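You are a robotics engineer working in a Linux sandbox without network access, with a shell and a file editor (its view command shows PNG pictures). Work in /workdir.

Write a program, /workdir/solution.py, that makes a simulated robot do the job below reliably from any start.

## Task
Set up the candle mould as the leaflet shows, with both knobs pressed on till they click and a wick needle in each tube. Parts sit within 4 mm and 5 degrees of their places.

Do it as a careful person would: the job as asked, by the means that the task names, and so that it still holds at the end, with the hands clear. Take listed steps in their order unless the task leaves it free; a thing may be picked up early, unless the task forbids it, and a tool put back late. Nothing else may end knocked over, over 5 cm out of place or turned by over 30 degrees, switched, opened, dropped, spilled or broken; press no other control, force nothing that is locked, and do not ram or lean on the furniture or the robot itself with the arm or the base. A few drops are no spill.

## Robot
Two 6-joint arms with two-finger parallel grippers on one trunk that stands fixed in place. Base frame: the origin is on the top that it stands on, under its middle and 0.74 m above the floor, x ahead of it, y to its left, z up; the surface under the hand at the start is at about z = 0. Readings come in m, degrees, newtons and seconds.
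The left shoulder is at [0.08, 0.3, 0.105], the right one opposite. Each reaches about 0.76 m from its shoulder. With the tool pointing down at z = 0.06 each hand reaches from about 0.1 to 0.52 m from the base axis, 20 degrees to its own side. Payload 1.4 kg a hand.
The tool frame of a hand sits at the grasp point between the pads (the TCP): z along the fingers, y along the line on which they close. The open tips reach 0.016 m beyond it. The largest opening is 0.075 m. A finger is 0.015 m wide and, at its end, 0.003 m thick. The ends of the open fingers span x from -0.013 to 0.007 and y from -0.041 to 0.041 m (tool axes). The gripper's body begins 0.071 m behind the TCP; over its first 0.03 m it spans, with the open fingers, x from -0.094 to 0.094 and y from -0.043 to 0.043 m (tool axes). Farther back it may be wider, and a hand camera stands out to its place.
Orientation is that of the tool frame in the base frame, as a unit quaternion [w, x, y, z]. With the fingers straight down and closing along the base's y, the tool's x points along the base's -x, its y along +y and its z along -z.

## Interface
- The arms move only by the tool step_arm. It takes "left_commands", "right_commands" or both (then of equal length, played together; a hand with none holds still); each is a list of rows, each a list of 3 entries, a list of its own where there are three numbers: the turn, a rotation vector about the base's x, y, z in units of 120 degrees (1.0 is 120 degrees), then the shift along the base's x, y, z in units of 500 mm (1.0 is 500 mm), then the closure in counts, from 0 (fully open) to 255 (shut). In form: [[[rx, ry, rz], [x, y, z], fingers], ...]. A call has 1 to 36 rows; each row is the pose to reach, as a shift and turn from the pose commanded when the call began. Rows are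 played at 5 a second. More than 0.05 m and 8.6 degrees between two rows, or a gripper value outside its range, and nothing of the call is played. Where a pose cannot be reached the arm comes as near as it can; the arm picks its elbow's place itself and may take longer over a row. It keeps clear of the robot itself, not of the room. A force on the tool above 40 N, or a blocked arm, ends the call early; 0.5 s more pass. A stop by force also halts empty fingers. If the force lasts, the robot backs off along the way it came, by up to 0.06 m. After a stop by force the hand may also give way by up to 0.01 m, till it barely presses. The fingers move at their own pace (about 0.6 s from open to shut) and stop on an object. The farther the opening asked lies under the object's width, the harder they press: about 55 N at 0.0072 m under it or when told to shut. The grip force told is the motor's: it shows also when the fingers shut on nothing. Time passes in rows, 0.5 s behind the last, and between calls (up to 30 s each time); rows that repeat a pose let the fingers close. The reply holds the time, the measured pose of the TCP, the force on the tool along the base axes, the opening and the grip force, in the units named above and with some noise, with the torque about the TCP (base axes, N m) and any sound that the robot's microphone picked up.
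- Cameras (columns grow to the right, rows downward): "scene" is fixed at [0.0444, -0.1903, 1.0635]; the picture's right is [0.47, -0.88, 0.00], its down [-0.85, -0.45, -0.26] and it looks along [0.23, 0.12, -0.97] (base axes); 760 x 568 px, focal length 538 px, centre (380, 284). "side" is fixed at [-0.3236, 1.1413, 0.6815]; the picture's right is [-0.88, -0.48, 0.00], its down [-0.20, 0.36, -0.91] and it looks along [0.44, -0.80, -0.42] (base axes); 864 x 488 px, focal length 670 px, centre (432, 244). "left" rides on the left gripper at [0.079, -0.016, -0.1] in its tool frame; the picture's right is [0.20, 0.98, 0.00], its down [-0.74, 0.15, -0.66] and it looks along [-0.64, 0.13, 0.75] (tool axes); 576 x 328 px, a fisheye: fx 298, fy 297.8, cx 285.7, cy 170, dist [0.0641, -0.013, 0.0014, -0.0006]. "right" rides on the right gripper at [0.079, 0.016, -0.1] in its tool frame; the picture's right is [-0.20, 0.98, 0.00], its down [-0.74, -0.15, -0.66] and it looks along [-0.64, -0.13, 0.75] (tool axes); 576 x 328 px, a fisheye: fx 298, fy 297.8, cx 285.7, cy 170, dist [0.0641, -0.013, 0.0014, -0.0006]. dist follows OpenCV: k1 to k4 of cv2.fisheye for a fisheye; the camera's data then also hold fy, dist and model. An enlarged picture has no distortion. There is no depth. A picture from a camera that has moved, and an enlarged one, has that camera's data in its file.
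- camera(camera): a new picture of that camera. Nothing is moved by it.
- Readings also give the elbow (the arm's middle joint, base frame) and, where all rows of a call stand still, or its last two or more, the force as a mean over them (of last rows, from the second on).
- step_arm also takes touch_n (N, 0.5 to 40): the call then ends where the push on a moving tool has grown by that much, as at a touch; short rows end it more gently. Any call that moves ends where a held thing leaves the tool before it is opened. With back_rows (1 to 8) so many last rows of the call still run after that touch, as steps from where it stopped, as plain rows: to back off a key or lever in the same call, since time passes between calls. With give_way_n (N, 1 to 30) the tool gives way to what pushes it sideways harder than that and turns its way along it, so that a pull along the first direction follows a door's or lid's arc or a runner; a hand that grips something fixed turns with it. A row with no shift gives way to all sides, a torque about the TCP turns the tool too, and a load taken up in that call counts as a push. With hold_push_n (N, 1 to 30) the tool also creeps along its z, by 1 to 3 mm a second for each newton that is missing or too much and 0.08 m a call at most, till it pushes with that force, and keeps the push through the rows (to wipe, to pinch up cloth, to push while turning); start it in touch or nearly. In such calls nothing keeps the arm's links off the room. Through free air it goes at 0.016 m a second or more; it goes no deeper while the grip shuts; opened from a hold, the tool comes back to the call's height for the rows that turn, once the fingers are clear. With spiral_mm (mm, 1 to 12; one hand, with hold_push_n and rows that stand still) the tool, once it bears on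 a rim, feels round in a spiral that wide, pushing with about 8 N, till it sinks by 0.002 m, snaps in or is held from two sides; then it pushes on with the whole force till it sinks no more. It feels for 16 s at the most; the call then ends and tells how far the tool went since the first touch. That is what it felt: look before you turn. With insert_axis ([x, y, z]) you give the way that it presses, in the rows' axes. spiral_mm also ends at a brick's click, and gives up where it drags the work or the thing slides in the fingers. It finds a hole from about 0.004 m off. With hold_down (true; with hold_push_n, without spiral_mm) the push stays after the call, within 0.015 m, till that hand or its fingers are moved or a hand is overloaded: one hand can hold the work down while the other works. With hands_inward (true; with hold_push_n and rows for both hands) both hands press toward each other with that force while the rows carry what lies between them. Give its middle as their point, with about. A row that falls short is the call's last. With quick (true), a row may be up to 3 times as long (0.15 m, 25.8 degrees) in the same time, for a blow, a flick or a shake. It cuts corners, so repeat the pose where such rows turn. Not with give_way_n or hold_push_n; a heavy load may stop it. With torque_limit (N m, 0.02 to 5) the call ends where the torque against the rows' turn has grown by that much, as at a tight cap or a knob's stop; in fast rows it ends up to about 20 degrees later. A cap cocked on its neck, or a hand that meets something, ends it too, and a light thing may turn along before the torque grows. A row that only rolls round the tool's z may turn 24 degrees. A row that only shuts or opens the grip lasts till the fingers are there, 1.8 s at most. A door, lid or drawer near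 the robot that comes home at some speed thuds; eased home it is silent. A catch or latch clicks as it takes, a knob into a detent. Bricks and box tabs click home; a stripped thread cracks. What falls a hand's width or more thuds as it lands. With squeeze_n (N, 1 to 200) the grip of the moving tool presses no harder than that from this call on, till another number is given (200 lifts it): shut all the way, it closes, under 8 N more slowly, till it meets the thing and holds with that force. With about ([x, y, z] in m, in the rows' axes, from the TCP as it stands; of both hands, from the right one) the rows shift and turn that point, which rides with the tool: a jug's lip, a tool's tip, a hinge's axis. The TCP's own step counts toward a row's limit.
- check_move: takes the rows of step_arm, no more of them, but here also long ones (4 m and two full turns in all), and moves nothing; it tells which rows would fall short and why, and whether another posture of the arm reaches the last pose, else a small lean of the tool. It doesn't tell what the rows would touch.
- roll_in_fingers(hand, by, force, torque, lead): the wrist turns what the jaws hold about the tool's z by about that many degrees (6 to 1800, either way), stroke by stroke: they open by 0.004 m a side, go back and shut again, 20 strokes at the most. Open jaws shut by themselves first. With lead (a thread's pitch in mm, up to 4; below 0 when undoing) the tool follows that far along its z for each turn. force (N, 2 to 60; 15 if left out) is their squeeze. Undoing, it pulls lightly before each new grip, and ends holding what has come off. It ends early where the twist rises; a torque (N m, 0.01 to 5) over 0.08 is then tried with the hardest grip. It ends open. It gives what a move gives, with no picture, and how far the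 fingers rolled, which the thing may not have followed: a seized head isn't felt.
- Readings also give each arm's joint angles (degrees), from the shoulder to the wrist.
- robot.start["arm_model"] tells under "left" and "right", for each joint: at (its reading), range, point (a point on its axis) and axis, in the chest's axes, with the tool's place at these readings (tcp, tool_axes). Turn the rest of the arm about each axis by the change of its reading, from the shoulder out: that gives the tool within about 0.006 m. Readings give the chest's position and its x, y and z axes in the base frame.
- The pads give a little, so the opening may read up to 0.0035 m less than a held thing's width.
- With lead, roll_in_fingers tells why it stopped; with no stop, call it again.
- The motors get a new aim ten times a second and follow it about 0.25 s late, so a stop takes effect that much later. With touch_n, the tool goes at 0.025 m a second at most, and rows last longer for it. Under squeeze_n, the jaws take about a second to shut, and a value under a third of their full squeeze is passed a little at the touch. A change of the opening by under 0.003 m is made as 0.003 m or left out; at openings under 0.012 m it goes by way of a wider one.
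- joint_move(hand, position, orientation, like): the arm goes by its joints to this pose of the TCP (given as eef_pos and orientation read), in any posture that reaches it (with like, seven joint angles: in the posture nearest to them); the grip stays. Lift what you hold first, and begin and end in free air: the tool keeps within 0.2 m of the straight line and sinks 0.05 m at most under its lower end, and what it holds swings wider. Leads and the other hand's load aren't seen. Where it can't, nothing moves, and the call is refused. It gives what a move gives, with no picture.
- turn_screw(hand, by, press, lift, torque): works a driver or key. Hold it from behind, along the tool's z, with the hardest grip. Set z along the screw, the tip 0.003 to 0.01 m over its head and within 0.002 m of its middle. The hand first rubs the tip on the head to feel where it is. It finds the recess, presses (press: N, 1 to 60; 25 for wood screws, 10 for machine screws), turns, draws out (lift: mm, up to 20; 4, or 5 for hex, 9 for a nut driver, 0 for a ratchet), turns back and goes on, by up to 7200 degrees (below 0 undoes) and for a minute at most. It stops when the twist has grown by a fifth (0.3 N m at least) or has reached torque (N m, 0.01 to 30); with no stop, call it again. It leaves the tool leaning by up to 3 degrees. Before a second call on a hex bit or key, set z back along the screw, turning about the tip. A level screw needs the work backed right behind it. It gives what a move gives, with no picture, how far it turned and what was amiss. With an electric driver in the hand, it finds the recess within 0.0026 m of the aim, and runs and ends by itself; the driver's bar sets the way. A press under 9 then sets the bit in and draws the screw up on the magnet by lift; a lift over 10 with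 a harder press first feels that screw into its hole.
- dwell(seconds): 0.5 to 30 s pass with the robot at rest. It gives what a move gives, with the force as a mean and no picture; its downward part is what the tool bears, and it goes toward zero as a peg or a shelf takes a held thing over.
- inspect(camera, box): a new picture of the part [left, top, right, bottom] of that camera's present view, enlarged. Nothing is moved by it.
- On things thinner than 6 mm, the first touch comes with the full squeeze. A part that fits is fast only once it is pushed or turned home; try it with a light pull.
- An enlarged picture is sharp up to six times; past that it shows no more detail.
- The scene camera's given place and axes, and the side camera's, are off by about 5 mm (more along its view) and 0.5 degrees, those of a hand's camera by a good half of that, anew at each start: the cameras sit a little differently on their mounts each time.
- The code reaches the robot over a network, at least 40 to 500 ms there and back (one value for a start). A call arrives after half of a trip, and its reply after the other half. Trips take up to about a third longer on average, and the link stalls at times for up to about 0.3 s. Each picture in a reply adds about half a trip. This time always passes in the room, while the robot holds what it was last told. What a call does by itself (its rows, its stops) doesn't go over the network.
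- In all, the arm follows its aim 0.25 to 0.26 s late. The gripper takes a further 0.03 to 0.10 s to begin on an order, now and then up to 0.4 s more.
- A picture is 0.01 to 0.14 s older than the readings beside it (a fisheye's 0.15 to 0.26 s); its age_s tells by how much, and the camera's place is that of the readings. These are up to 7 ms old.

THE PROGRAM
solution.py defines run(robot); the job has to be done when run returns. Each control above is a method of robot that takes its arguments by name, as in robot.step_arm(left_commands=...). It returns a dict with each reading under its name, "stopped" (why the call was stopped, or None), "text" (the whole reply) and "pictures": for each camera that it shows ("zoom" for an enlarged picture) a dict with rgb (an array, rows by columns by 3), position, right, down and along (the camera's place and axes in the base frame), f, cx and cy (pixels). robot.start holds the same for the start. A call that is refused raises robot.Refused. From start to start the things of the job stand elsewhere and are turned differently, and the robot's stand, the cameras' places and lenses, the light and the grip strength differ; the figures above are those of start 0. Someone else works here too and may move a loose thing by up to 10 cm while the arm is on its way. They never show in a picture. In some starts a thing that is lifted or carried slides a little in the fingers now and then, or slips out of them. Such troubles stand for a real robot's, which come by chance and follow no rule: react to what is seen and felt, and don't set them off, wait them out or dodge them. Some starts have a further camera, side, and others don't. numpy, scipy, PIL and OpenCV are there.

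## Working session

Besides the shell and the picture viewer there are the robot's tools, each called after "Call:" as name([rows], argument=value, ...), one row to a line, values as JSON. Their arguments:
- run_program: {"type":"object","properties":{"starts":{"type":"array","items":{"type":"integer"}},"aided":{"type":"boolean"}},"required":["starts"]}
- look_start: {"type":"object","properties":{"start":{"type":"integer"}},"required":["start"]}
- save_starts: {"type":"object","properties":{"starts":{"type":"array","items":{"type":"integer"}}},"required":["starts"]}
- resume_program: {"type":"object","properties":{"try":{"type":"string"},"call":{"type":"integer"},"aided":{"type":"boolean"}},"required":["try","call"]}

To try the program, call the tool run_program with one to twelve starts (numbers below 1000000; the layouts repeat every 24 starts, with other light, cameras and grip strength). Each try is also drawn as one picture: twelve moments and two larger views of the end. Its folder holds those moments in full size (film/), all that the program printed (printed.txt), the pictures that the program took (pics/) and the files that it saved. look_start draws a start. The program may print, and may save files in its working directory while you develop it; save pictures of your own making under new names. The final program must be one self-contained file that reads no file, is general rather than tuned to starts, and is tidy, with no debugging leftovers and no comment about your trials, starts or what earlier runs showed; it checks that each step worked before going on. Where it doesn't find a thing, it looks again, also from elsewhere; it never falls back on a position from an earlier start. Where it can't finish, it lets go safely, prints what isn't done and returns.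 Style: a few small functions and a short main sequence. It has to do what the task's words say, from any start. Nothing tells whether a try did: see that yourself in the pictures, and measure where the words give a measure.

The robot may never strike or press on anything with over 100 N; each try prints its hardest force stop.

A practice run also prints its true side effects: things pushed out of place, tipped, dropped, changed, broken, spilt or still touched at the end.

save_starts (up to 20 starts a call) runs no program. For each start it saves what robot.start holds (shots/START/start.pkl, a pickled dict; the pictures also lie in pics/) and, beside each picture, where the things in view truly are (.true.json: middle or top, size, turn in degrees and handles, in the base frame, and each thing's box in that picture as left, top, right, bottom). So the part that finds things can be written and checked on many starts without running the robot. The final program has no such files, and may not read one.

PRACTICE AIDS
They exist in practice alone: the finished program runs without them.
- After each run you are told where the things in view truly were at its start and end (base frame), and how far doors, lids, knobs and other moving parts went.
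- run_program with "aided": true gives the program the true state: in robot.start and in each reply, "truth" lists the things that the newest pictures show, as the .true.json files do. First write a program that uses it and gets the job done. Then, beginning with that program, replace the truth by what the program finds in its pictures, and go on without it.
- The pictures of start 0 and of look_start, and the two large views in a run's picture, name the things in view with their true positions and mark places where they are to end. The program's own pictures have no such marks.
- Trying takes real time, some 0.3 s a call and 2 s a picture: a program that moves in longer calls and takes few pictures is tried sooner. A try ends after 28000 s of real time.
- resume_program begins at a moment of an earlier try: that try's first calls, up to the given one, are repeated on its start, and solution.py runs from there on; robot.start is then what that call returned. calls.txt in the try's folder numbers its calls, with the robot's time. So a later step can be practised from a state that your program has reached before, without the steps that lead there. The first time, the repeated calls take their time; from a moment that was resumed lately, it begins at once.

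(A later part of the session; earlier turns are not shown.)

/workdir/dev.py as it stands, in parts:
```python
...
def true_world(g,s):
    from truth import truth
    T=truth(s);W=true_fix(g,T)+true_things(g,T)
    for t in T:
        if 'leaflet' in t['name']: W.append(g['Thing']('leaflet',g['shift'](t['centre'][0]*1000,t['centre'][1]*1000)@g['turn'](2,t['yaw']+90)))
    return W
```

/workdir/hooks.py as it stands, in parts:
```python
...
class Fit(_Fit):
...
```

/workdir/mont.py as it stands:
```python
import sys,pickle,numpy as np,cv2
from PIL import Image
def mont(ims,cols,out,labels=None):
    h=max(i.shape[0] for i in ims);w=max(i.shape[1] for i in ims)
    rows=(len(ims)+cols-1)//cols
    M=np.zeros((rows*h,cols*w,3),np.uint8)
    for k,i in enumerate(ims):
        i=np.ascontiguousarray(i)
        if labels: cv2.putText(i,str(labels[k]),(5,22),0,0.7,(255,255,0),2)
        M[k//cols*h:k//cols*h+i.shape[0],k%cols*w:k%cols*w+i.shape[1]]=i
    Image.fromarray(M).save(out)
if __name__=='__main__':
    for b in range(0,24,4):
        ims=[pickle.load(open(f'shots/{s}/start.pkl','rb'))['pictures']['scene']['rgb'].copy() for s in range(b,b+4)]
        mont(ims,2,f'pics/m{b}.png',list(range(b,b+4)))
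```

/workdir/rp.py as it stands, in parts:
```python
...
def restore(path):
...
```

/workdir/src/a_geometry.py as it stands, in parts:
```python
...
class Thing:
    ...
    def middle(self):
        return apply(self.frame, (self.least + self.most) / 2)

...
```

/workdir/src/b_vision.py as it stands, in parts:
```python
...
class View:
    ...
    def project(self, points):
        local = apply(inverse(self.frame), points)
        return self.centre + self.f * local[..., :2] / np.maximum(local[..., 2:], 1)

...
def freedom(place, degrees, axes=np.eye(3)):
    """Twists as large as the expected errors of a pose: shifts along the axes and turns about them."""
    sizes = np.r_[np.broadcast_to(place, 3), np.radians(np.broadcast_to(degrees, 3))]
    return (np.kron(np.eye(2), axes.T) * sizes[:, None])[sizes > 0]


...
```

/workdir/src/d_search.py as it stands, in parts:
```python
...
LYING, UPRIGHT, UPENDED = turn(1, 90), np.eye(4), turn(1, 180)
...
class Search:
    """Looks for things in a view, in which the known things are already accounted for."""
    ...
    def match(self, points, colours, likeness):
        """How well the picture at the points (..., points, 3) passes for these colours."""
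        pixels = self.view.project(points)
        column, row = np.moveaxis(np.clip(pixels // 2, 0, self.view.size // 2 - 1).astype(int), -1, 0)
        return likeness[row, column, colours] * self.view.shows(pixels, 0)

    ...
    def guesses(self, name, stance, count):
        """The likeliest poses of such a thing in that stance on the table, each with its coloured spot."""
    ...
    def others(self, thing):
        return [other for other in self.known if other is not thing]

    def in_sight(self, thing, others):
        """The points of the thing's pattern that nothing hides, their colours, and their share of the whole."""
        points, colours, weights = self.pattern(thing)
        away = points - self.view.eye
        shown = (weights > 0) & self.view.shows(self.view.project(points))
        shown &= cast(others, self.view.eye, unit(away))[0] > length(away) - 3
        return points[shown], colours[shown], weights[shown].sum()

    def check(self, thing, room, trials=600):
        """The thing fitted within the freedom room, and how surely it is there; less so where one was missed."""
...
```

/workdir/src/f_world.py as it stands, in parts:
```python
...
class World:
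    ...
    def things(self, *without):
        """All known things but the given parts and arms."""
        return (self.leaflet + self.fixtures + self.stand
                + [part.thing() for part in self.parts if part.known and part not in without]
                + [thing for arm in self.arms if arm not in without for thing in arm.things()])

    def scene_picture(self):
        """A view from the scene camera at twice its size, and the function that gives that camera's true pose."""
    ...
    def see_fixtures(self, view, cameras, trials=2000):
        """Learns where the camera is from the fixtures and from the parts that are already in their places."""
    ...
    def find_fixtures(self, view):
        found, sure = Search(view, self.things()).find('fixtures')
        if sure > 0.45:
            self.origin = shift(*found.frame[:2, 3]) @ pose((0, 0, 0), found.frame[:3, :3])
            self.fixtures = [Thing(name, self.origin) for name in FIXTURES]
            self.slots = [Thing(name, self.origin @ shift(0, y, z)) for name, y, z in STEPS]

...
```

```bash
cd /workdir && cat src/f_world.py src/g_plan.py src/h_travel.py
```

```text
# ---------------------------------------------------------------- keeping track of the parts

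# the leaflet's steps in their order: the kind of part and its place on the base (y, z)
STEPS = [('plate', 0, POST_TOP)] + [(name, sign * y, z) for name, y, z in (
    ('knob', PEG_Y, PLATE_TOP), ('thick tube', THICK_Y, TUBE_FOOT), ('slim tube', SLIM_Y, TUBE_FOOT),
    ('red needle', THICK_Y, TUBE_FOOT + 33), ('blue needle', SLIM_Y, TUBE_FOOT + 33)) for sign in (1, -1)]
# the heights over its place at which each kind of part is lined up, just before it enters a hole
GATES = {'plate': [30], 'knob': [18], 'thick tube': [82, 58], 'slim tube': [82, 58],
         'red needle': [90, 14], 'blue needle': [90, 14]}
KIT = ['plate'] + 2 * ['thick tube'] + 2 * ['knob'] + 2 * ['slim tube'] + 2 * ['red needle'] + 2 * ['blue needle']
NESTS = {'slim tube': SLIM_NESTS, 'blue needle': NEEDLE_NESTS}
END_FOR_END = shift(z=135) @ UPENDED


class Part:
    """A loose thing. Its pose is uncertain, or unknown; while it is held, it is kept in the tool's axes."""

    def __init__(self, name, belief):
        self.name, self.model, self.belief = name, Thing(name, np.eye(4)), belief
        self.block, self.slot, self.hand, self.known = belief.block(6), None, None, False

    def expect(self, frame, place, degrees, hand=None):
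        """Starts anew from this pose, which may be off by so many mm and degrees."""
        self.belief.forget(self.block)
        self.known, self.hand, self.rest, self.room = True, hand, frame, freedom(place, degrees)
        self.pivot = apply(frame, GRIPS[self.name].spots[0])

    def expect_resting(self, frame):
        self.expect(frame, [3, 3, 1.5], [2, 2, 3])

    def expect_in_hand(self, frame, hand):
        self.expect(frame, [1.2, 0.6, 1.2], [1, 1.5, 1], hand)

    def lose(self):
        self.known, self.hand, self.slot = False, None, None

    def own_frame(self, states=None):
        mix = (self.belief.mean if states is None else states)[..., self.block]
        return twisted(self.rest, mix @ self.room, self.pivot)

    def frame(self, states=None):
        return self.hand.tool(states) @ self.own_frame(states) if self.hand else self.own_frame(states)

    def thing(self):
        return self.model.at(self.frame())

    def offset(self, other):
        """By how many mm and degrees the part is off the other's pose, turns that make no difference aside."""
        own = self.thing()
        axes = [2, 1] if self.name == 'plate' else [2]
        agreement = (own.frame[:3, axes] * other.frame[:3, axes]).sum(0)
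        return length(own.middle - other.middle), np.degrees(np.arccos(min(agreement[0], *abs(agreement), 1)))

    def sits_in(self, slot):
        """Whether the part is all the way down in the slot, whose holes leave it a little play."""
        return abs(self.thing().middle - slot.middle)[2] < 4.5 and max(self.offset(slot)) < 7


class World:
    """The arms, the fixed things and the parts. Poses are reckoned from where the fixtures were first seen."""

    def __init__(self, robot):
        self.robot, self.belief = robot, Belief()
        self.arms = [Arm(robot, name, self.belief) for name in SIDES]
        self.parts = [Part(name, self.belief) for name in KIT]
        self.scene_block = self.belief.block(6)
        self.origin, self.fixtures, self.slots, self.leaflet, self.stand = None, [], [], [], stand_things()
        self.misses, self.tried = [], []

    def load(self, arm):
        return next((part for part in self.parts if part.hand is arm), None)

    def loose(self, name=None):
        """The known parts, or those of one kind, that are neither held nor home."""
        return [part for part in self.parts if part.known and not part.slot and not part.hand and name in (None, part.name)]

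    def open_slots(self):
        return [slot for slot in self.slots if all(part.slot is not slot for part in self.parts)]

    def give_up(self, part):
        """Drops what is known of a part, and distrusts that place from now on."""
        self.misses.append(part.thing())
        part.lose()

    def things(self, *without):
        """All known things but the given parts and arms."""
        return (self.leaflet + self.fixtures + self.stand
                + [part.thing() for part in self.parts if part.known and part not in without]
                + [thing for arm in self.arms if arm not in without for thing in arm.things()])

    def scene_picture(self):
        """A view from the scene camera at twice its size, and the function that gives that camera's true pose."""
        rows, columns = (size // 2 for size in self.robot.start['pictures']['scene']['rgb'].shape[:2])
        tiles = [[self.robot.inspect(camera='scene', box=[x, y, x + columns, y + rows])['pictures']['zoom']
                  for x in (0, columns)] for y in (0, rows)]
        view = View(dict(tiles[0][0], rgb=np.vstack([np.hstack([tile['rgb'] for tile in row]) for row in tiles])))
        given = view.frame
        return view, lambda states: twisted(given, states[..., self.scene_block] @ freedom(7, 0.4), given[:3, 3])

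    def see_fixtures(self, view, cameras, trials=2000):
        """Learns where the camera is from the fixtures and from the parts that are already in their places."""
        placed = [part for part in self.parts if part.slot]
        shapes = [SHAPES['fixtures']]
        for part in placed:
            _, y, z = (inverse(self.origin) @ part.slot.frame)[:3, 3]
            shapes.append(part.model.shape + ([z, 0, y, 0, 0] * 2 + [0, 0]))
        return self.belief.observe(view, cameras, lambda states: self.origin, np.vstack(shapes),
                                   lambda: [thing for thing in self.things(*placed) if thing not in self.fixtures],
                                   0.45, trials=trials)

    def see_fingers(self, arm, view, cameras):
        hand = hand_shape(arm.side) + finger_shape(arm.gap, UNKNOWN, FINGER[:3])
        return self.belief.observe(view, cameras, arm.tool, finger_shape(arm.gap, STEEL, FINGER[2:]),
                                   lambda: [Thing('hand', arm.tool(), hand)], 0.4, freedom(0.8, 0.3))

    def see_part(self, part, view, cameras):
        return self.belief.observe(view, cameras, part.frame, part.model.shape, lambda: self.things(part), 0.45)

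    def see_better(self, part, view, cameras, quality, frames, room, pivot):
        """Seeks the part round these poses, and takes it to be there if that fits clearly better than quality."""
        frames = list(frames) + [part.frame() @ END_FOR_END] * ('tube' in part.name)
        others, spacing = self.things(part), part.model.spacing
        enough = max(100, 0.9 * spacing * Edges(view, [part.thing()], others, spacing).weight.sum())
        fits = [Fit(view, [part.model.at(frame)], others, room, pivot, spacing) for frame in frames]
        marks = [fit.quality * min(fit.seen / enough, 1) for fit in fits]
        if max(marks) < max(quality + (0.25 if part.slot else 0.1), 0.58):
            return quality
        frame = fits[np.argmax(marks)].motion @ frames[np.argmax(marks)]
        if part.hand:
            part.expect_in_hand(inverse(part.hand.tool()) @ frame, part.hand)
        else:
            part.expect(frame, 1.5, 1.5)
        return self.see_part(part, view, cameras)

    def confirm(self, arm, part):
        """Finds the pose of a resting part with the hand's camera, and tells whether it is there or hidden."""
        view, cameras = arm.picture()
        self.see_fixtures(view, cameras)
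        start = part.thing()
        shown, whole = (len(Edges(view, [start], others, 3).points) for others in (self.things(part), []))
        if shown <= 0.3 * whole:
            return True
        quality = self.see_part(part, view, cameras)
        for room in (freedom([10, 10, 1], [1, 1, 8]), freedom([6, 6, 9], 6)):
            quality = self.see_better(part, view, cameras, quality, [start.frame], room, start.middle)
        return quality > 0

    def check_load(self, part):
        """Finds how the part lies in the fingers: as it was gripped, unless it is seen to have slid or swung."""
        arm = part.hand
        view, cameras = arm.picture()
        self.see_fixtures(view, cameras)
        part.expect_in_hand(part.rest, arm)
        quality, tool = self.see_part(part, view, cameras), arm.tool()
        frames = tool @ turn(1, [0] if quality > 0.65 else np.arange(-90, 91, 15)) @ part.rest
        self.see_better(part, view, cameras, quality, frames, freedom([8, 0.5, 8], [1, 6, 1], tool[:3, :3]), tool[:3, 3])

    def find_fixtures(self, view):
        found, sure = Search(view, self.things()).find('fixtures')
        if sure > 0.45:
            self.origin = shift(*found.frame[:2, 3]) @ pose((0, 0, 0), found.frame[:3, :3])
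            self.fixtures = [Thing(name, self.origin) for name in FIXTURES]
            self.slots = [Thing(name, self.origin @ shift(0, y, z)) for name, y, z in STEPS]

    def review(self, view):
        """Gives up the parts that are gone from their places, and tells whether the leaflet has to be sought.

        A tube in the rack is mostly hidden; it is vouched for by its needle.
        """
        things = {part: part.thing() for part in self.parts if part.known}
        search = Search(view, self.things(*things) + list(things.values()))
        for part, thing in things.items():
            if not (part.slot and 'tube' in part.name) and search.lacks(thing):
                part.lose()
        return all(map(search.lacks, self.leaflet))

    def find_leaflet(self, view):
        found, sure = Search(view, self.things()[len(self.leaflet):]).find('leaflet')
        self.leaflet = [found] if sure > 0.35 else self.leaflet

    def seek_missing(self, view, cameras):
        search = Search(view, self.things(), self.misses)
        for part in self.parts:
            if not part.known:
                self.seek(part, search, cameras)

    def survey(self):
        """Looks over the table with the scene camera."""
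        view, cameras = self.scene_picture()
        if not self.fixtures:
            self.find_fixtures(view)
        if self.fixtures:
            self.see_fixtures(view, cameras)
            if self.review(view):
                self.find_leaflet(view)
            self.seek_missing(view, cameras)

    def seek(self, part, search, cameras):
        """Looks for a part in its holder, in the places that are being filled, and on the table."""
        frames = [self.origin @ shift(*spot, NEST_FLOOR) for spot in NESTS.get(part.name, [])]
        frames += [shift(z=height) @ slot.frame for slot in self.open_slots()[:2] for height in (0, 12, 24)
                   if slot.name == part.name and slot in self.tried]
        things = [thing for thing in map(part.model.at, frames)
                  if all(length(thing.middle - other.middle) > 10 for other in search.known if other.name == part.name)]
        options = [search.check(thing, freedom([1.5, 1.5, 0], [2, 2, 0])) for thing in things]
        found, sure = max(options, key=lambda option: option[1], default=(None, 0))
        if sure < 0.4:
            found, sure = search.find(part.name)
            sure -= 0.1
        if sure > 0.4:
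            part.expect_resting(found.frame)
            self.see_part(part, search.view, cameras)
            search.add(part.thing())


# ---------------------------------------------------------------- choosing how to hold a part

class Grips:
    """The ways to hold a kind of part: poses of the tool in its axes, each with a cost.

    The fingers close across one of the spots, lean by up to tilt degrees from the part's axis (best by under lean),
    and reach by one of the depths beyond the spot. A long part had better not be seen end on, nor a needle be
    held by its shaft.
    """

    def __init__(self, name, width, spots, tilt, lean, depths):
        self.width, self.spots = width, np.array(spots, float)
        self.least_gap = 2 if 'needle' in name else width - 5
        ways = [(spot, angle, depth) for spot in self.spots for angle in range(-tilt, tilt + 1, 10) for depth in depths]
        across = turn(2, 90 if name == 'plate' else 0)
        tools = np.array([pose(spot) @ across @ turn(1, angle) @ turn(0, 180) @ shift(2, 0, depth - 16)
                          for spot, angle, depth in ways])
        costs = np.array([(length(spot - self.spots[0]) / 70) ** 2 + min(angle ** 2 / lean ** 2, 4) + 3 / depth
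                          for spot, angle, depth in ways])
        if 'tube' in name or 'needle' in name:
            costs += 5 * np.maximum(unit(apply(tools, camera_place(0)) - self.spots[0])[:, 2], 0) ** 10
        if 'needle' in name:
            costs += 5 * (tools[:, 2, 3] < 80)
        clear = clearance([Thing(name, np.eye(4))], tools, hand_balls(0, width + 8), table=-1e3) > 2.3
        self.tools, self.costs = tools[clear], costs[clear]


TUBE_SPOTS = [(0, 0, z) for z in (102, 109, 80, 55)]
NEEDLE_SPOTS = [(0, 0, z) for z in (101, 62, 50)]
PLATE_SPOTS = [(0, y, 7) for y in (0, -22, 22, -45, 45, -68, 68, -90, 90)]
GRIPS = {'plate': Grips('plate', 48, PLATE_SPOTS, 60, 45, (1.5, 4, 8)),
         'knob': Grips('knob', 25.8, [(0, 0, 21)], 180, 35, (5, 8, 12)),
         'thick tube': Grips('thick tube', 31, TUBE_SPOTS, 130, 80, (4, 8, 12)),
         'slim tube': Grips('slim tube', 24, TUBE_SPOTS, 130, 80, (4, 8, 12)),
         'red needle': Grips('red needle', 14.8, NEEDLE_SPOTS, 130, 80, (2.5, 5, 8)),
         'blue needle': Grips('blue needle', 14.8, NEEDLE_SPOTS, 130, 80, (2.5, 5, 8))}
LIFT, DEAR, TOO_DEAR = 55, 7, 25


def shortfall(value, wanted, scale):
    return (np.maximum(wanted - value, 0) / scale) ** 2


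def way_up(thing, things):
    """How far the thing has to rise to come free, and whether something lies over it."""
    heights = np.arange(0, 125, 5)
    room = clearance(things, shift(z=heights) @ thing.frame, thing.balls(), table=-1e3)
    rise = max(LIFT, heights[np.argmax(room > 8)])
    return rise, room[0] > -8 and room[heights <= rise].min() < min(room[0], 0) - 4


class Holds:
    """For each arm and grip, the cheapest pose in which the hand holds the thing and can lift it free.

    wanted marks the pairs of arm and grip that are worth working out; with held, that grip is the only one.
    """

    def __init__(self, arms, thing, things, wanted=True, held=None):
        self.arms, self.thing, self.things, grips = arms, thing, things, GRIPS[thing.name]
        self.grips, self.grip_costs = (grips.tools, grips.costs) if held is None else (held[None], np.zeros(1))
        self.rise, covered = way_up(thing, things)
        frame = thing.frame if thing.name == 'plate' else along(thing.axis, thing.frame[:3, 3])
        spin = 180 if thing.name == 'plate' else 15 if held is None else 3
        tools = frame @ turn(2, np.arange(0, 360, spin)) @ self.grips[:, None]
        costs = np.full((len(arms), *tools.shape[:2]), np.inf)
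        level = (abs(tools[..., 2, 1]) < 0.55) & (tools[..., 2, 2] < 0.1) & (not covered)
        for arm, cost, fit in zip(arms, costs, np.broadcast_to(np.asarray(wanted)[..., None] & level, costs.shape)):
            cost[fit] = [value for batch in batches(tools[fit], 300) for value in self.rate(arm, batch)]
        self.costs, self.tools = costs.min(-1), tools[np.arange(len(tools)), costs.argmin(-1)]
        self.usable, self.cheapest = self.costs < TOO_DEAR, (self.costs + self.grip_costs).min(initial=np.inf)

    def rate(self, arm, tools):
        """What speaks against each pose: too little room, joints near their limits, a slant, a blocked view,
        and nearness to a pose that has failed."""
        joints, margin = arm.solve(shift(z=np.linspace(0, self.rise, 4))[:, None] @ tools)
        margin, costs = margin.min(0), np.full(len(tools), np.inf)
        reached = margin > 2
        tools, balls = tools[reached], hand_balls(arm.side, GRIPS[self.thing.name].width + 8)
        room = arm_clearance(arm.links(joints[:, reached]), self.things, balls, 12, -4).min(0)
        sight = np.linspace(tools[:, :3, 3], apply(tools, camera_place(arm.side)) + 40 * Z, 12)[2:]
        view = clearance(self.things, pose(sight), np.zeros((1, 4)), 10, -1e3).min(0)
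        costs[reached] = (shortfall(room, 10, 3) + shortfall(margin[reached], 12, 4) + (tools[:, 2, 1] / 0.3) ** 2
                          + np.minimum(shortfall(view, 9, 5), 5))
        for failure in arm.failures:
            costs[reached] += 6 * np.exp(-((twist_between(failure, tools) / [25, 25, 25, 0.4, 0.4, 0.4]) ** 2).sum(-1))
        return costs


class Move:
    """The cheapest way to take a thing in one of the first holds and to set it down in one of the second."""

    def __init__(self, take, put):
        costs = take.grip_costs + take.costs + put.costs
        best = np.unravel_index(costs.argmin(), costs.shape)
        self.cost, self.arm, self.grip = costs[best], take.arms[best[0]], take.grips[best[1]]
        self.start, self.tool, self.rise, self.target = take.thing, take.tools[best], take.rise, put.thing


def free_spots(name, things, count=60):
    """The thing at places on the table that have room all round them."""
    random = np.random.default_rng(len(things))
    stances = [on_table(name, stance) for stance in LOOKS[name][1][:2 if name == 'knob' else 1]]
    places = random.uniform([150, -380, 0], [450, 380, 360], (30 * count, 3))
    spots = [stances[k % len(stances)] for k in range(len(places))]
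    frames = shift(*places.T[:2]) @ turn(2, places[:, 2]) @ np.array([spot.frame for spot in spots])
    room = clearance(things, frames, stances[0].balls(), 60, -1e3)
    return [stances[0].at(frames[k]) for k in np.argsort(-np.minimum(room, 45), kind='stable')[:count] if room[k] > 15]


def detour(take, put, things):
    """The first of two moves that bring a thing to its goal by way of the table, with the cost of both."""
    options = []
    for spot in free_spots(take.thing.name, things):
        between = Holds(take.arms, spot, things, take.usable | put.usable)
        options.append(Move(take, between))
        options[-1].cost += Move(between, put).cost
        if options[-1].cost < take.cheapest + put.cheapest + 4:
            break
    return min((move for move in options if move.cost < 2 * TOO_DEAR), key=lambda move: move.cost, default=None)


# ---------------------------------------------------------------- getting about

def steps_up(arm, joints, things, balls):
    """Postures that raise the tool straight up from these joints, as long as it needs and gains room by that."""
    path, margin = arm.solve(shift(z=np.arange(0, 61, 12)) @ arm.links(joints)[6])
    room = arm_clearance(arm.links(path), things, balls, 40)
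    useful = (margin[1:] > 3) & (room[1:] > room[:-1] - 1) & (room[:-1] < 35)
    return np.vstack([joints, path[1:1 + np.cumprod(useful).sum()]])


def travel(world, arm, posture):
    """Takes the arm, with its load, through free air to that posture."""
    load, balls = world.load(arm), hand_balls(arm.side, max(arm.gap, arm.opening))
    if load:
        own = load.model.balls()
        balls = np.vstack([balls, np.c_[apply(load.own_frame(), own[:, :3]), own[:, 3]]])
    things = world.things(arm, load)
    out, back = (steps_up(arm, joints, things, balls) for joints in (arm.joints, posture))
    paths = (route(arm, out[-1], back[-1], things, balls, room) for room in (25, 12, 4))
    path = next((path for path in paths if path is not None), None)
    if path is None:
        raise Trouble(f'there is no free way for the {arm.name} arm')
    arm.follow(np.vstack([out, path, back[::-1]]))


def travel_to(world, arm, tool):
    posture, margin = arm.solve(tool)
    if margin < 0:
        raise Trouble('a pose is out of reach')
    travel(world, arm, posture)


def park(world, arms, posture=PARK):
    for arm in arms:
        if abs(arm.joints - posture).max() > 3:
            travel(world, arm, posture)


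def viewpoints(world, arm, targets, count):
    """Unlike postures, well clear of everything, in which the hand's camera sees one of the targets."""
    postures = np.random.default_rng(0).uniform([-75, -35, 35, -50, 30, -100], [75, 75, 150, 80, 150, 100], (30000, 6))
    tools = arm.links(postures)[6]
    sights = targets[:, None] - apply(tools, camera_place(arm.side))
    aimed = (unit(sights) * (tools[:, :3, :3] @ unit(np.array([-0.45, -0.1 * arm.side, 0.9])))).sum(-1) > 0.9
    postures = postures[(aimed & (length(sights) < 340)).any(0) & (tools[:, 2, 3] > 170) & (tools[:, 2, 2] < -0.3)][:400]
    postures = postures[arm_clearance(arm.links(postures), world.things(arm), hand_balls(arm.side, WIDEST), 50) > 45]
    chosen = [CARRY]
    while len(postures) and len(chosen) <= count:
        apart = length(postures[:, None] - chosen).min(1)
        chosen.append(postures[apart.argmax() if chosen[1:] else apart.argmin()])
    return chosen[1:]


def calibrate(world, arm):
    """Learns how the arm differs from its readings, by looking at the fixtures and at its own fingers."""
    looks = 0
    for posture in viewpoints(world, arm, np.array([thing.middle for thing in world.fixtures[:3]]), 10):
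        travel(world, arm, posture)
        picture = arm.picture()
        world.see_fingers(arm, *picture)
        looks += world.see_fixtures(*picture, 2000 if looks else 8000) > 0
        if looks == 4:
            return park(world, [arm])
    raise Trouble(f'the {arm.name} hand could not be located')


def look_round(world):
    """Surveys the table with the arms out of the way, and with the arms elsewhere while something is missing."""
    for posture in (PARK, CARRY):
        park(world, world.arms, posture)
        world.survey()
        if all(part.known for part in world.parts):
            break
    park(world, world.arms)


def search_by_hand(world, name):
    """Looks over the table with the hands' cameras till such a part is found."""
    for arm in world.arms:
        park(world, world.arms)
        for x, y in ((200, 60), (470, 60), (470, 350), (230, 400)):
            for posture in viewpoints(world, arm, np.array([[x, -arm.side * y, 0]]), 1):
                travel(world, arm, posture)
                picture = arm.picture()
                world.see_fixtures(*picture)
                world.seek_missing(*picture)
                if world.loose(name):
                    return
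    raise Trouble(f'no {name} is found')


def prepare(world):
    """Swings the arms aside, finds the things and locates both hands among them."""
    for arm in world.arms:
        arm.follow(np.vstack([steps_between(arm.side, arm.joints, CARRY), steps_between(arm.side, CARRY, PARK)]))
    look_round(world)
    if not world.fixtures:
        raise Trouble('the base of the rack is not found')
    for arm in world.arms:
        calibrate(world, arm)
```

```bash
cd /workdir && cat src/i_job.py; cat hooks.py; cat sur.py; cat rp.py
```

```text
# ---------------------------------------------------------------- handling a part

def best_opening(world, arm, part, tool, spare):
    """The opening, of those that leave so much to spare round the part, that keeps the most room on both sides."""
    width, frames = GRIPS[part.name].width, shift(z=np.arange(0, LIFT, 10)) @ tool
    return width + max(spare, key=lambda more: min(more / 2, clearance(
        world.things(arm, part), frames, hand_balls(arm.side, width + more), 15, -1e3).min()))


def grips(arm, part):
    return GRIPS[part.name].least_gap < arm.gap < GRIPS[part.name].width + 2


def sight(world, part, move):
    """Comes down over the part, looking where it truly lies till it lies still. Gives the pose for the grip."""
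    arm, relative = move.arm, inverse(move.start.frame) @ move.tool
    holds = Holds([], move.start, world.things(part, *world.arms))
    travel_to(world, arm, shift(z=LIFT) @ move.tool)
    part.expect_resting(part.frame())
    for height in [LIFT] + 8 * [22]:
        before = part.thing()
        arm.glide(shift(z=height) @ before.frame @ relative, 20)
        if not world.confirm(arm, part):
            world.give_up(part)
            raise Trouble(f'the {part.name} is not where it was')
        planned, now = holds.rate(arm, np.array([move.tool, part.frame() @ relative]))
        if now > planned + 6 or part.offset(move.start)[1] > 15:
            raise Trouble(f'the {part.name} does not lie as planned')
        if height < LIFT and part.offset(before)[0] < 1.5:
            break
        if height < LIFT:
            part.expect_resting(part.frame())
    return part.frame() @ relative


def take(world, part, move):
    """Grips the part."""
    arm = move.arm
    arm.set_fingers(best_opening(world, arm, part, move.tool, (6, 8, 11, 14, 18, 24)))
    tool = sight(world, part, move)
    try:
        arm.settle(shift(z=22) @ tool, 1.5, 3)
        if arm.glide(tool, 6, strain=12):
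            arm.settle(tool, 1, 2)
        elif arm.miss(tool) > 4.5:
            raise Trouble(f'the fingers did not get round the {part.name}')
        arm.set_fingers(0)
        if not grips(arm, part):
            raise Trouble(f'the fingers missed the {part.name}')
    except Trouble:
        arm.failures.append(tool)
        raise
    off = (inverse(arm.tool()) @ tool)[:3, 3]
    part.expect_in_hand(shift(off[0], 0, off[2]) @ inverse(move.grip), arm)


def line_up(world, part, goal, height, within):
    """Brings the held part to a pose, with its points of that height so near, looking again after each correction."""
    arm, ends = part.hand, np.array([[0, PEG_Y, 0], [0, -PEG_Y, 0]] if part.name == 'plate' else [height * Z])
    tool = goal @ inverse(part.own_frame())
    if not arm.glide(tool, 10, strain=14) and arm.miss(tool) > 4:
        raise Trouble(f'the {part.name} is held up')
    for _ in range(5):
        world.check_load(part)
        tool, points = goal @ inverse(part.own_frame()), apply(part.own_frame(), ends)
        if arm.miss(tool, points) < within:
            return
        arm.settle(tool, 0.8 * within, 5, points)


def slide_down(arm, seat, slack):
    """Lets the tool down to the height of its seat, and tells whether it got that near. If not, it wiggles."""
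    for push in (7, 12, 12):
        arm.rise(seat - push - arm.tool()[2, 3], 4, 0, 12)
        if arm.tool()[2, 3] < seat + slack:
            return True
        angles = np.arange(13) * np.pi / 3
        arm.follow(arm.solve(shift(4 * np.cos(angles), 4 * np.sin(angles), -7) @ arm.tool())[0], 0)
    return False


def press(arm):
    """Pushes straight down, harder and harder, till something clicks; without a click, it tries a light pull."""
    rest, arm.sounds = arm.aim, ''
    for depth in range(5, 100, 5):
        arm.command(joints_for(arm.side, shift(z=-depth) @ links(arm.side, rest)[6])[0][None])
        clicked = 'snap' in arm.sounds or 'click' in arm.sounds
        if clicked or length(arm.force) > 34:
            break
    arm.command(steps_between(arm.side, arm.aim, rest, 15))
    loose, arm.sounds = not clicked and arm.rise(10, 4, 0.7, 16), ''
    if loose:
        raise Trouble('the knob did not click')


def lower(world, part, goal, gates):
    """Lines the held part up at each of the heights over its goal, and lets it down there."""
    arm = part.hand
    world.check_load(part)
    for gate in gates:
        line_up(world, part, shift(z=gate) @ goal, gates[0] - gate, 1 if gate == gates[-1] else 2)
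    tool = goal @ inverse(part.own_frame())
    arm.glide(shift(z=gates[-1] - 12 if gates else 4) @ tool, 2.5 if gates else 10, 0.5, 12)
    if not slide_down(arm, tool[2, 3], 6 if part.name == 'knob' else 4):
        raise Trouble(f'the {part.name} did not go down')


def release(world, part, frame, slot):
    """Lets go of the part, which should now rest at that pose, and takes the hand up."""
    arm = part.hand
    part.expect_resting(frame)
    part.slot = slot
    arm.set_fingers(best_opening(world, arm, part, arm.tool(), (8, 11, 14)))
    arm.rise(22, 8)
    arm.rise(LIFT - 22, 20)


def let_go(world, arm):
    """Lowers what the hand still holds till it rests on something, opens the hand and takes it up."""
    if part := world.load(arm):
        if grips(arm, part):
            arm.rise(-arm.tool()[2, 3], 8, 0, 12)
            part.expect_resting(part.frame())
        else:
            part.lose()
    if not arm.opening:
        arm.set_fingers(arm.gap + 12)
    arm.rise(np.clip(200 - arm.tool()[2, 3], 0, 40), 8)


def put(world, part, target):
    """Carries the held part to the target, lets go there and looks how it has come to rest."""
    arm, slot = part.hand, target if target in world.slots else None
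    world.check_load(part)
    holds = Holds([arm], target, world.things(part, *world.arms), held=inverse(part.own_frame()))
    if holds.cheapest > 2 * TOO_DEAR:
        raise Trouble(f'the {part.name} cannot be set down as it is held')
    tool = holds.tools[0, 0]
    goal, fast = tool @ part.own_frame(), slot and part.name == 'knob'
    travel_to(world, arm, shift(z=holds.rise) @ tool)
    try:
        lower(world, part, goal, GATES[part.name] if slot else [])
        if fast:
            press(arm)
    except Trouble:
        arm.failures.append(tool)
        if not arm.rise(max(tool[2, 3] + holds.rise - arm.tool()[2, 3], 0), 6, 0.7, 20):
            let_go(world, arm)
        raise
    release(world, part, goal, slot)
    if not fast and not world.confirm(arm, part):
        raise Trouble(f'the {part.name} is not seen where it was put')
    if slot and not part.sits_in(slot):
        part.slot = None
        raise Trouble(f'the {part.name} does not sit right')


def spot_aside(world, part):
    """A free place on the table where the part can be set down as it is held."""
    things = world.things(part, *world.arms) + world.slots
    options = [Holds([part.hand], spot, things, held=inverse(part.own_frame())) for spot in free_spots(part.name, things)]
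    if not options:
        raise Trouble('there is no free place')
    return min(options, key=lambda holds: holds.cheapest).thing


def carry(world, part, move):
    """Makes one move. A knob that is on its peg is only pressed; a part that does not go in is set aside."""
    arm, target = move.arm, move.target
    park(world, [other for other in world.arms if other is not arm])
    take(world, part, move)
    world.tried.append(target)
    if part.name == 'knob' and target in world.slots and part.sits_in(target):
        press(arm)
        return release(world, part, target.frame, target)
    if not arm.rise(move.rise):
        arm.failures.append(move.tool)
        raise Trouble(f'the {part.name} does not come free')
    for attempt in range(5):
        try:
            return put(world, part, target if attempt < 3 else spot_aside(world, part))
        except Trouble as trouble:
            if not part.hand or not grips(arm, part) or attempt == 4:
                raise
            print(trouble)


# ---------------------------------------------------------------- the job

PATIENCE = 10  # so many moves and troubles in a row may pass without one more part coming home


def move_aside(world, part):
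    things = world.things(part, *world.arms)
    take_holds = Holds(world.arms, part.thing(), things)
    slot = next(slot for slot in world.open_slots() if slot.name == part.name)
    return detour(take_holds, Holds(world.arms, slot, world.fixtures + world.leaflet + world.stand), things + world.slots)


def move_home(world, parts, slot):
    """The part that is easiest to take to the slot, and the move that takes it there or first to a better place."""
    options = []
    for part in parts:
        things = world.things(part, *world.arms)
        options.append((Holds(world.arms, part.thing(), things), Holds(world.arms, slot, things), part))
    take_holds, put_holds, part = min(options, key=lambda pair: min(Move(*pair[:2]).cost, pair[0].cheapest + 2 * DEAR))
    move = Move(take_holds, put_holds)
    if move.cost > take_holds.cheapest + put_holds.cheapest + DEAR:
        other = detour(take_holds, put_holds, take_holds.things + world.slots)
        if other and other.cost + 2 < move.cost:
            return part, other
    return part, move


def distance(part, thing):
    return clearance([thing], part.frame(), part.model.balls(), 150, -1e3)


def shut_in(world, part, slot):
    """Whether the part lies in the slot's way or would be much harder to take once the slot is filled."""
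    if part.name == slot.name or distance(part, slot) > 100:
        return False
    things = world.things(part, *world.arms)
    now, later = (Holds(world.arms, part.thing(), others).cheapest for others in (things, things + [slot]))
    return now < TOO_DEAR and (distance(part, slot) < 5 or later > now + DEAR)


def next_move(world, slot):
    """The part to move next so as to fill the slot, and its move."""
    if not world.loose(slot.name):
        search_by_hand(world, slot.name)
    for part in world.loose():
        if shut_in(world, part, slot) and (move := move_aside(world, part)):
            return part, move
    parts = world.loose(slot.name)
    wanted, move = move_home(world, [part for part in parts if distance(part, slot) < 0] or parts, slot)
    if move.cost < 2 * TOO_DEAR:
        return wanted, move
    for part in sorted(world.loose(), key=lambda part: distance(part, wanted.thing())):
        if part is not wanted and distance(part, wanted.thing()) < 60 and (move := move_aside(world, part)):
            return part, move
    for part in parts:
        world.give_up(part)
    raise Trouble(f'there is no way to hold the {slot.name}')


def recover(world):
    """Frees the hands and finds out how things stand."""
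    for arm in world.arms:
        let_go(world, arm)
    look_round(world)


def heed_pops(world):
    """After a pop, no knob counts as fast."""
    for arm in world.arms:
        for part in world.parts:
            if part.name == 'knob' and 'pop' in arm.sounds:
                part.slot = None
        arm.sounds = ''


def assemble(world):
    """Fills the slots in their order. It looks round after each trouble and at the end."""
    troubled, patience, fewest = False, PATIENCE, len(STEPS)
    while patience:
        try:
            heed_pops(world)
            if troubled or not world.open_slots():
                recover(world)
            if not world.open_slots():
                return
            troubled = False
            carry(world, *next_move(world, world.open_slots()[0]))
        except Trouble as trouble:
            print(trouble)
            troubled = True
        patience = PATIENCE if len(world.open_slots()) < fewest else patience - 1
        fewest = min(fewest, len(world.open_slots()))


def run(robot):
    world = World(robot)
    try:
        prepare(world)
        assemble(world)
    except Trouble as trouble:
        print(trouble)
    for arm in world.arms:
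        with suppress(Trouble):
            let_go(world, arm)
        with suppress(Trouble):
            park(world, [arm])
    missing = [slot.name for slot in world.open_slots()] if world.slots else KIT
    print('Not in place: ' + ', '.join(missing) if missing else 'The candle mould is set up.')


# ======================= development hooks
import time as _time, traceback as _tb, os as _os
from PIL import Image as _Image
np.set_printoptions(precision=1, suppress=True, linewidth=220)
_S = dict(n=0, truth={}, world=None, t0=_time.time(), depth=0, last=None)
_KIND = {'rack plate': 'plate', 'black knob': 'knob', 'thick mould tube': 'thick tube', 'slim mould tube': 'slim tube', 'red wick needle': 'red needle', 'blue wick needle': 'blue needle'}
_LOG = open('log.txt', 'w')
def _log(*a): print('  ' * _S['depth'] + ' '.join(str(x) for x in a), file=_LOG, flush=True)
class _Robot:
    def __init__(s, r): s.r = r; s.start = r.start; s.Refused = r.Refused; s.calls = 0
    def __getattr__(s, k):
        def f(**kw):
            o = getattr(s.r, k)(**kw); s.calls += 1
            if o.get('truth'): _watch(o['truth']); _S['last'] = o['truth']
            if _S.get('tape') is not None: _S['tape'].append(_packed(o))
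            extra = [l for l in o['text'].split('\n') if any(w in l for w in ('reach', 'sound', 'heard', 'click', 'thud', 'spiral', 'push'))]
            if 'hold_push_n' in kw: _log(o['text'], list(o))
            if o.get('stopped') or extra: _log('!! call', s.calls, k, o.get('stopped'), extra)
            return o
        return f
def _packed(o):
    return dict(o, pictures={k: dict(p, rgb=cv2.imencode('.png', p['rgb'])[1]) for k, p in o.get('pictures', {}).items()})
def _watch(T):
    w = _S['world']; busy = {p.name for p in w.parts if p.hand} if w else set()
    for t in T:
        key = t.get('id', t['name']); c = np.array(t['centre']) * 1000; olds = _S['truth'].setdefault(t['name'], [])
        if olds and _KIND.get(t['name']) not in busy and min(length(c - o) for o in olds) > 1.9 and len(olds) >= (2 if t['name'] in _KIND and 'plate' not in t['name'] else 1):
            _log('** new place', t['name'], c, 'tilt', t.get('tilt'), 'nearest old %.0f' % min(length(c - o) for o in olds))
        if not olds or min(length(c - o) for o in olds) > 1.9: olds.append(c)
def _state(w):
    return dict(mean=w.belief.mean, spread=w.belief.spread, origin=w.origin, leaflet=[t.frame for t in w.leaflet], shift=_S.get('shift'),
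                tried=[w.slots.index(s) for s in w.tried if s in w.slots], misses=[(t.name, t.frame) for t in w.misses],
                arms=[{k: getattr(a, k) for k in ('joints', 'lead', 'drag', 'opening', 'gap', 'aim', 'failures')} for a in w.arms],
                parts=[dict({k: getattr(p, k, None) for k in ('known', 'rest', 'room', 'pivot')}, slot=p.slot and w.slots.index(p.slot), hand=p.hand and w.arms.index(p.hand)) for p in w.parts])
def _taped(name):
    f = getattr(World, name)
    def g(w, *a):
        import pickle
        d = dict(name=name, state=_state(w), n=_S['n'] + 1, args=[('part', w.parts.index(x)) if isinstance(x, Part) else ('arm', w.arms.index(x)) if isinstance(x, Arm) else ('', x) for x in a])
        _S['tape'] = []
        try: return f(w, *a)
        finally: pickle.dump(dict(d, tape=_S['tape']), open('d%03d.pkl' % d['n'], 'wb')); _S['tape'] = None
    setattr(World, name, g)
for _n in ('confirm', 'check_load', 'scene_picture'): _taped(_n)
def _true_err(part):
    T = _S['last']
    if not T or 'shift' not in _S: return ''
    m = apply(_S['shift'], part.thing().middle); c = [t for t in T if _KIND.get(t['name']) == part.name]
    if not c: return ''
    t = min(c, key=lambda t: length(np.array(t['centre']) * 1000 - m))
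    return 'err %s true %s yaw %s tilt %s' % (m - np.array(t['centre']) * 1000, apply(inverse(_S['shift'] @ _S['world'].origin), np.array(t['centre']) * 1000), t['yaw'], t['tilt'])
def _say(a):
    if isinstance(a, Part): return a.name + str(apply(inverse(_S['world'].origin), a.thing().middle).round()) if a.known else a.name
    if isinstance(a, Arm): return a.name
    if isinstance(a, Thing): return 'to' + str(apply(inverse(_S['world'].origin), a.middle).round())
    if isinstance(a, Move): return 'move(%s cost %.1f lean %.0f at %s)' % (a.arm.name, a.cost, np.degrees(np.arctan2(-a.grip[:2, 2].sum(), -a.grip[2, 2])), a.grip[:3, 3]) + _say(a.target)
    if isinstance(a, (str, int, float)): return '%.4g' % a if isinstance(a, float) else str(a)
    return ''
def _trace(name, owner=None):
    f = getattr(owner, name) if owner else globals()[name]
    def g(*a, **k):
        _log('>', name, *[_say(x) for x in a], 'call', _S['robot'].calls, 't%.0f' % (_time.time() - _S['t0'])); _S['depth'] += 1
        try:
            r = f(*a, **k)
            if isinstance(r, Move): _log('=', _say(r))
            elif r is not None and name in ('press', 'slide_down'): _log('=', r, 'z %.1f' % a[0].tool()[2, 3])
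            return r
        except Trouble as e: _log('TROUBLE', e); raise
        finally: _S['depth'] -= 1
    setattr(owner, name, g) if owner else globals().__setitem__(name, g)
for _n in TRACE if 'TRACE' in globals() else ('calibrate', 'take', 'put', 'move_home', 'move_aside', 'detour', 'line_up', 'lower', 'slide_down', 'let_go', 'press', 'release', 'look_round', 'search_by_hand', 'spot_aside', 'carry'):
    if _n in globals(): _trace(_n)
_trace('survey', World)
_Fit = Fit
class Fit(_Fit):
    def __init__(s, *a, **k): _Fit.__init__(s, *a, **k); _S['fit'] = s
def _draw(view, fit):
    im = view.__dict__.setdefault('_im', view.rgb.copy())
    if '_n' not in view.__dict__: _S['n'] += 1; view._n = _S['n']
    if hasattr(fit, 'found') and len(fit.found) == len(fit.edges.points):
        for p, ok in zip(fit.edges.view.project(fit.edges.points), fit.found):
            cv2.circle(im, tuple(np.round(p * 16).astype(int).tolist()), 13, (0, 255, 0) if ok else (255, 0, 255), -1, cv2.LINE_AA, 4)
    _Image.fromarray(im).save('v%03d.jpg' % view._n, quality=88)
    return view._n
def _seen(name):
    f = getattr(World, name)
    def g(w, *a, **k):
        view = next(x for x in a if isinstance(x, View)); part = a[0] if isinstance(a[0], Part) else None
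        before = [x.tool() for x in w.arms]; p0 = part.frame() if part else None
        r = f(w, *a, **k); fit = _S['fit']; n = _draw(view, fit)
        d = max((twist_between(b, x.tool()) for b, x in zip(before, w.arms)), key=length)
        if part: d = twist_between(p0 @ pose(part.model.middle), part.frame() @ pose(part.model.middle))
        _log('v%d' % n, name[4:], part.name if part else '', 'ok' if r else 'FAIL', 'q%.2f' % fit.quality, 'len%.0f' % fit.seen, 'moved', d[:3], np.degrees(d[3:]), _true_err(part) if part else '')
        return r
    setattr(World, name, g)
for _n in ('see_fixtures', 'see_part', 'see_fingers'): _seen(_n)
_ff = World.find_fixtures
def _find_fixtures(w, view):
    _ff(w, view); _S['world'] = w; T = _S['robot'].start.get('truth')
    if T and w.fixtures:
        sl = np.mean([t['centre'] for t in _S['last'] if t['name'].startswith('slim')], 0) * 1000
        _S['shift'] = shift(sl[0] + 21, sl[1] - 260, 0) @ inverse(w.origin)
World.find_fixtures = _find_fixtures
_glide = Arm.glide
def _g(a, goal, *x, **k):
    s = twist_between(a.tool(), goal); r = _glide(a, goal, *x, **k); d = twist_between(goal, a.tool())
    _log('glide' if r else 'glide held', s[:3], 'off', d[:3], np.degrees(d[3:]), 'F', a.force, 'gap %.1f' % a.gap, 'lead %.1f' % abs(a.lead).max(), 'call', _S['robot'].calls); return r
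Arm.glide = _g
_settle = Arm.settle
def _s(a, goal, within, tries, *x):
    c = _S['robot'].calls; m = a.miss(goal, *x); _settle(a, goal, within, tries, *x)
    _log('settle %.1f -> %.1f in %d' % (m, a.miss(goal, *x), _S['robot'].calls - c))
Arm.settle = _s
_cmd = Arm.command
def _c(a, aims, **k):
    r = _cmd(a, aims, **k)
    if _tb.extract_stack()[-2].name not in ('follow', 'press'):
        _log('cmd', _tb.extract_stack()[-2].name, 'lag', (links(a.side, a.joints)[6] - links(a.side, a.aim)[6])[:3, 3], 'z %.1f' % a.tool()[2, 3], 'F', a.force, 'gap %.1f' % a.gap, 'call', _S['robot'].calls)
    return r
Arm.command = _c
_run = run
def run(robot):
    _S['robot'] = _Robot(robot)
    try: _run(_S['robot'])
    except Exception: _log(_tb.format_exc()); print(_tb.format_exc()[-400:])
    _log('end t%.0f' % (_time.time() - _S['t0']))
_rv = World.review
def _r(w, view):
    k = [p for p in w.parts if p.known]; r = _rv(w, view)
    if [p for p in k if not p.known]: _log('lost', [p.name for p in k if not p.known])
    if r and w.leaflet: _log('leaflet gone')
    return r
World.review = _r
"""replay first surveys (both postures where needed) and compare with the true start layout"""
import sys;sys.path.insert(0,'/workdir')
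from rp import *
from multiprocessing import Pool
def one(d):
    s=int(d.split('start')[1])%24;name,w,args,true=restore(d+'/d001.pkl');t0=time.time();w.survey()
    W=true_world(globals(),s);sh=W[0].frame@inverse(w.origin);out=d[14:]
    for p in w.parts:
        if not p.known: out+=' [%s?]'%p.name;continue
        th=p.thing();th=th.at(sh@th.frame);t=nearest(W,th);e=length(t.middle-th.middle) if t else 999
        if e>6: out+=' [%s %.0f at %s]'%(p.name,e,th.middle.round())
    t=nearest(W,Thing('leaflet',np.eye(4)))
    return out+(' leaflet %s'%('%.0f'%length(apply(sh,w.leaflet[0].middle)-t.middle) if t else 'found') if w.leaflet else ' NO LEAFLET')+' t%.0f'%(time.time()-t0)
if __name__=='__main__':
    with Pool(2) as p:
        for o in p.imap(one,sorted(sum([glob.glob('/workdir/runs/'+a) for a in sys.argv[1:]],[]))): print(o,flush=True)
"""offline replay of dumped looks"""
import glob,pickle,json,numpy as np,cv2
from dev import *
load(globals())
class Fake:
    Refused=ValueError
    def __init__(s,start,tape): s.start=start; s.tape=list(tape)
    def _next(s,**k):
        o=s.tape.pop(0); return dict(o,pictures={k:dict(p,rgb=cv2.imdecode(p['rgb'],1)) for k,p in o['pictures'].items()})
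    dwell=inspect=camera=_next
START=pickle.load(open('/workdir/shots/0/start.pkl','rb'))
def restore(path):
    d=pickle.load(open(path,'rb'));S=d['state'];w=World(Fake(START,d['tape']))
    n=len(S['mean']);w.belief.mean[:n]=S['mean'];w.belief.spread[:n,:n]=S['spread']
    if S['origin'] is not None:
        w.origin=S['origin'];w.fixtures=[Thing(k,w.origin) for k in FIXTURES];w.slots=[Thing(k,w.origin@shift(0,y,z)) for k,y,z in STEPS]
    w.leaflet=[Thing('leaflet',f) for f in S['leaflet']];w.tried=[w.slots[k] for k in S['tried']];w.misses=[Thing(*m) for m in S['misses']]
    for a,s in zip(w.arms,S['arms']): a.__dict__.update(s)
    for p,s in zip(w.parts,S['parts']):
        p.__dict__.update(s);p.slot=None if s['slot'] is None else w.slots[s['slot']];p.hand=None if s['hand'] is None else w.arms[s['hand']]
    args=[w.parts[x] if k=='part' else w.arms[x] if k=='arm' else x for k,x in d['args']]
    T={}
    for o in d['tape']:
        for t in o.get('truth') or []: T[(t['name'],tuple(t['centre']))]=t
    true=[t.at(inverse(S['shift'])@shift(-1,0,0)@t.frame) for t in true_things(globals(),list(T.values()))] if S.get('shift') is not None else []
    return d['name'],w,args,true
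def dumps(pattern): return sorted(glob.glob('/workdir/runs/%s/d*.pkl'%pattern))
def nearest(true,thing):
    c=[t for t in true if t.name==thing.name]
    return min(c,key=lambda t:length(t.middle-thing.middle)) if c else None
def crop(view,thing,img=None,size=330,pad=1.5):
    p=view.project(thing.outline(view.eye,5)[0]);c=(p.min(0)+p.max(0))/2;h=max(np.ptp(p,axis=0).max()*pad/2,40);k=size/2/h
    return cv2.warpAffine(view.rgb if img is None else img,np.array([[k,0,size/2-k*c[0]],[0,k,size/2-k*c[1]]]),(size,size),flags=cv2.INTER_CUBIC),lambda q:(q-c)*k+size/2
def overlay(view,thing,fit,**k):
    im,m=crop(view,thing,**k)
    if hasattr(fit,'found') and len(fit.found)==len(fit.edges.points):
        for p,ok in zip(m(view.project(fit.edges.points)),fit.found): cv2.circle(im,tuple(np.round(p*16).astype(int).tolist()),14,(0,255,0) if ok else (255,0,255),-1,cv2.LINE_AA,4)
    return im
```

```bash
cd /workdir && export OMP_NUM_THREADS=1 OPENBLAS_NUM_THREADS=1 && ls runs | tail -40 | tr '\n' ' ' && cat dev.py && cat > t_leaf.py <<'E'
import sys;sys.path.insert(0,'/workdir')
from rp import *
from PIL import Image
for d in sys.argv[1:]:
    s=int(d.split('start')[1])%24
    name,w,args,true=restore('runs/'+d+'/d001.pkl')
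    view,cams=w.scene_picture();w.find_fixtures(view);w.see_fixtures(view,cams)
    W=true_world(globals(),s)
    se=Search(view,w.things())
    gs=se.guesses('leaflet',UPRIGHT,3)
    print(d,len(gs))
    im=view.rgb.copy()
    for th,spot in gs:
        t1,q1=se.check(th,freedom([12,12,0],[0,0,3]),3000)
        t2,q2=se.check(t1,freedom([3,3,0],[0,0,.7]))
        fit=Fit(view,[t2],se.others(t2),freedom(.1,.1),t2.middle,1.4*t2.spacing,0)
        pts,col,share=se.in_sight(t2,se.others(t2))
        print(th.middle.round(),t2.middle.round(),q1,q2,fit.quality,fit.seen,share,se.match(pts,col,se.likeness).mean())
    if gs:
        for p,ok in zip(view.project(fit.edges.points),fit.found): cv2.circle(im,tuple(np.round(p).astype(int).tolist()),2,(0,255,0) if ok else (255,0,255),-1)
    Image.fromarray(im).save('pics/v.png')
E
python t_leaf.py 024_start16
```

```text
009_start18 009_start19 009_start20 009_start21 009_start22 009_start23 020_start0 020_start12 020_start2 020_start3 020_start5 020_start9 021_start9 022_start10 022_start11 022_start14 023_start0 023_start1 023_start10 023_start13 023_start3 023_start4 023_start6 023_start9 024_start15 024_start16 024_start17 024_start18 024_start19 024_start20 024_start7 024_start8 025_start26 025_start29 025_start35 025_start37 025_start43 025_start45 025_start46 025_start47 import glob,pickle,sys,time,json
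import numpy as np,cv2
from PIL import Image
from mont import mont
np.set_printoptions(precision=2,suppress=True,linewidth=200)
def load(g,upto='z'):
    for f in sorted(glob.glob('/workdir/src/[a-%s]_*.py'%upto)): exec(compile(open(f).read(),f,'exec'),g)
def draw(view,edges=None,found=None,scale=1,img=None):
    im=cv2.resize(view.rgb,None,fx=scale,fy=scale,interpolation=cv2.INTER_CUBIC) if img is None else img
    if edges is not None:
        for k,p in enumerate(view.project(edges.points)):
            c=(0,255,0) if found is None or found[k] else (255,0,255)
            cv2.circle(im,tuple(np.round(((p+0.5)*scale-0.5)*16).astype(int).tolist()),14,c,-1,cv2.LINE_AA,4)
    return im
KIND={'rack plate':'plate','black knob':'knob','thick mould tube':'thick tube','slim mould tube':'slim tube','red wick needle':'red needle','blue wick needle':'blue needle'}
def true_things(g,T):
    out=[]
    for t in T:
        if t['name'] not in KIND: continue
        n=KIND[t['name']];c=np.array(t['centre'])*1000
        F=g['turn'](2,t['yaw']+90) if n=='plate' else g['turn'](2,t['yaw'])@g['turn'](0,t['tilt'])
        out.append(g['Thing'](n,g['shift'](*c)@F@g['shift'](0,0,-t['size'][2]*500)))
    return out
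def true_fix(g,T):
    sl=np.mean([t['centre'] for t in T if t['name'].startswith('slim')],0)*1000;R=g['shift'](sl[0]+21,sl[1]-260,0);Th=g['Thing'];sh=g['shift']
    return [Th(n,R) for n in g['FIXTURES']]
def survey_data(s):
    return pickle.load(open(glob.glob('/workdir/runs/00[89]_start%d/exp4.pkl'%s)[0],'rb'))
def stitched(P):
    T=P['tiles'];return dict(T[0],rgb=np.vstack([np.hstack([T[0]['rgb'],T[1]['rgb']]),np.hstack([T[2]['rgb'],T[3]['rgb']])]))
def true_world(g,s):
    from truth import truth
    T=truth(s);W=true_fix(g,T)+true_things(g,T)
    for t in T:
        if 'leaflet' in t['name']: W.append(g['Thing']('leaflet',g['shift'](t['centre'][0]*1000,t['centre'][1]*1000)@g['turn'](2,t['yaw']+90)))
    return W
024_start16 3
[534. 166. 132.] [543. 186. 132.] 0.09538008015731285 0.12858311490314764 0.13170731707317074 1148.0 0.7393364928909953 0.57031703
[512. 141. 132.] [534. 123. 132.] 0.08869678444332546 0.07945085167884827 0.1076923076923077 1456.0 0.9111111111111109 0.45731428
[531. 141. 132.] [557. 152. 132.] 0.11962412379858063 0.10456938603345085 0.1220472440944882 1422.3999999999999 0.8315018315018315 0.52987677
```

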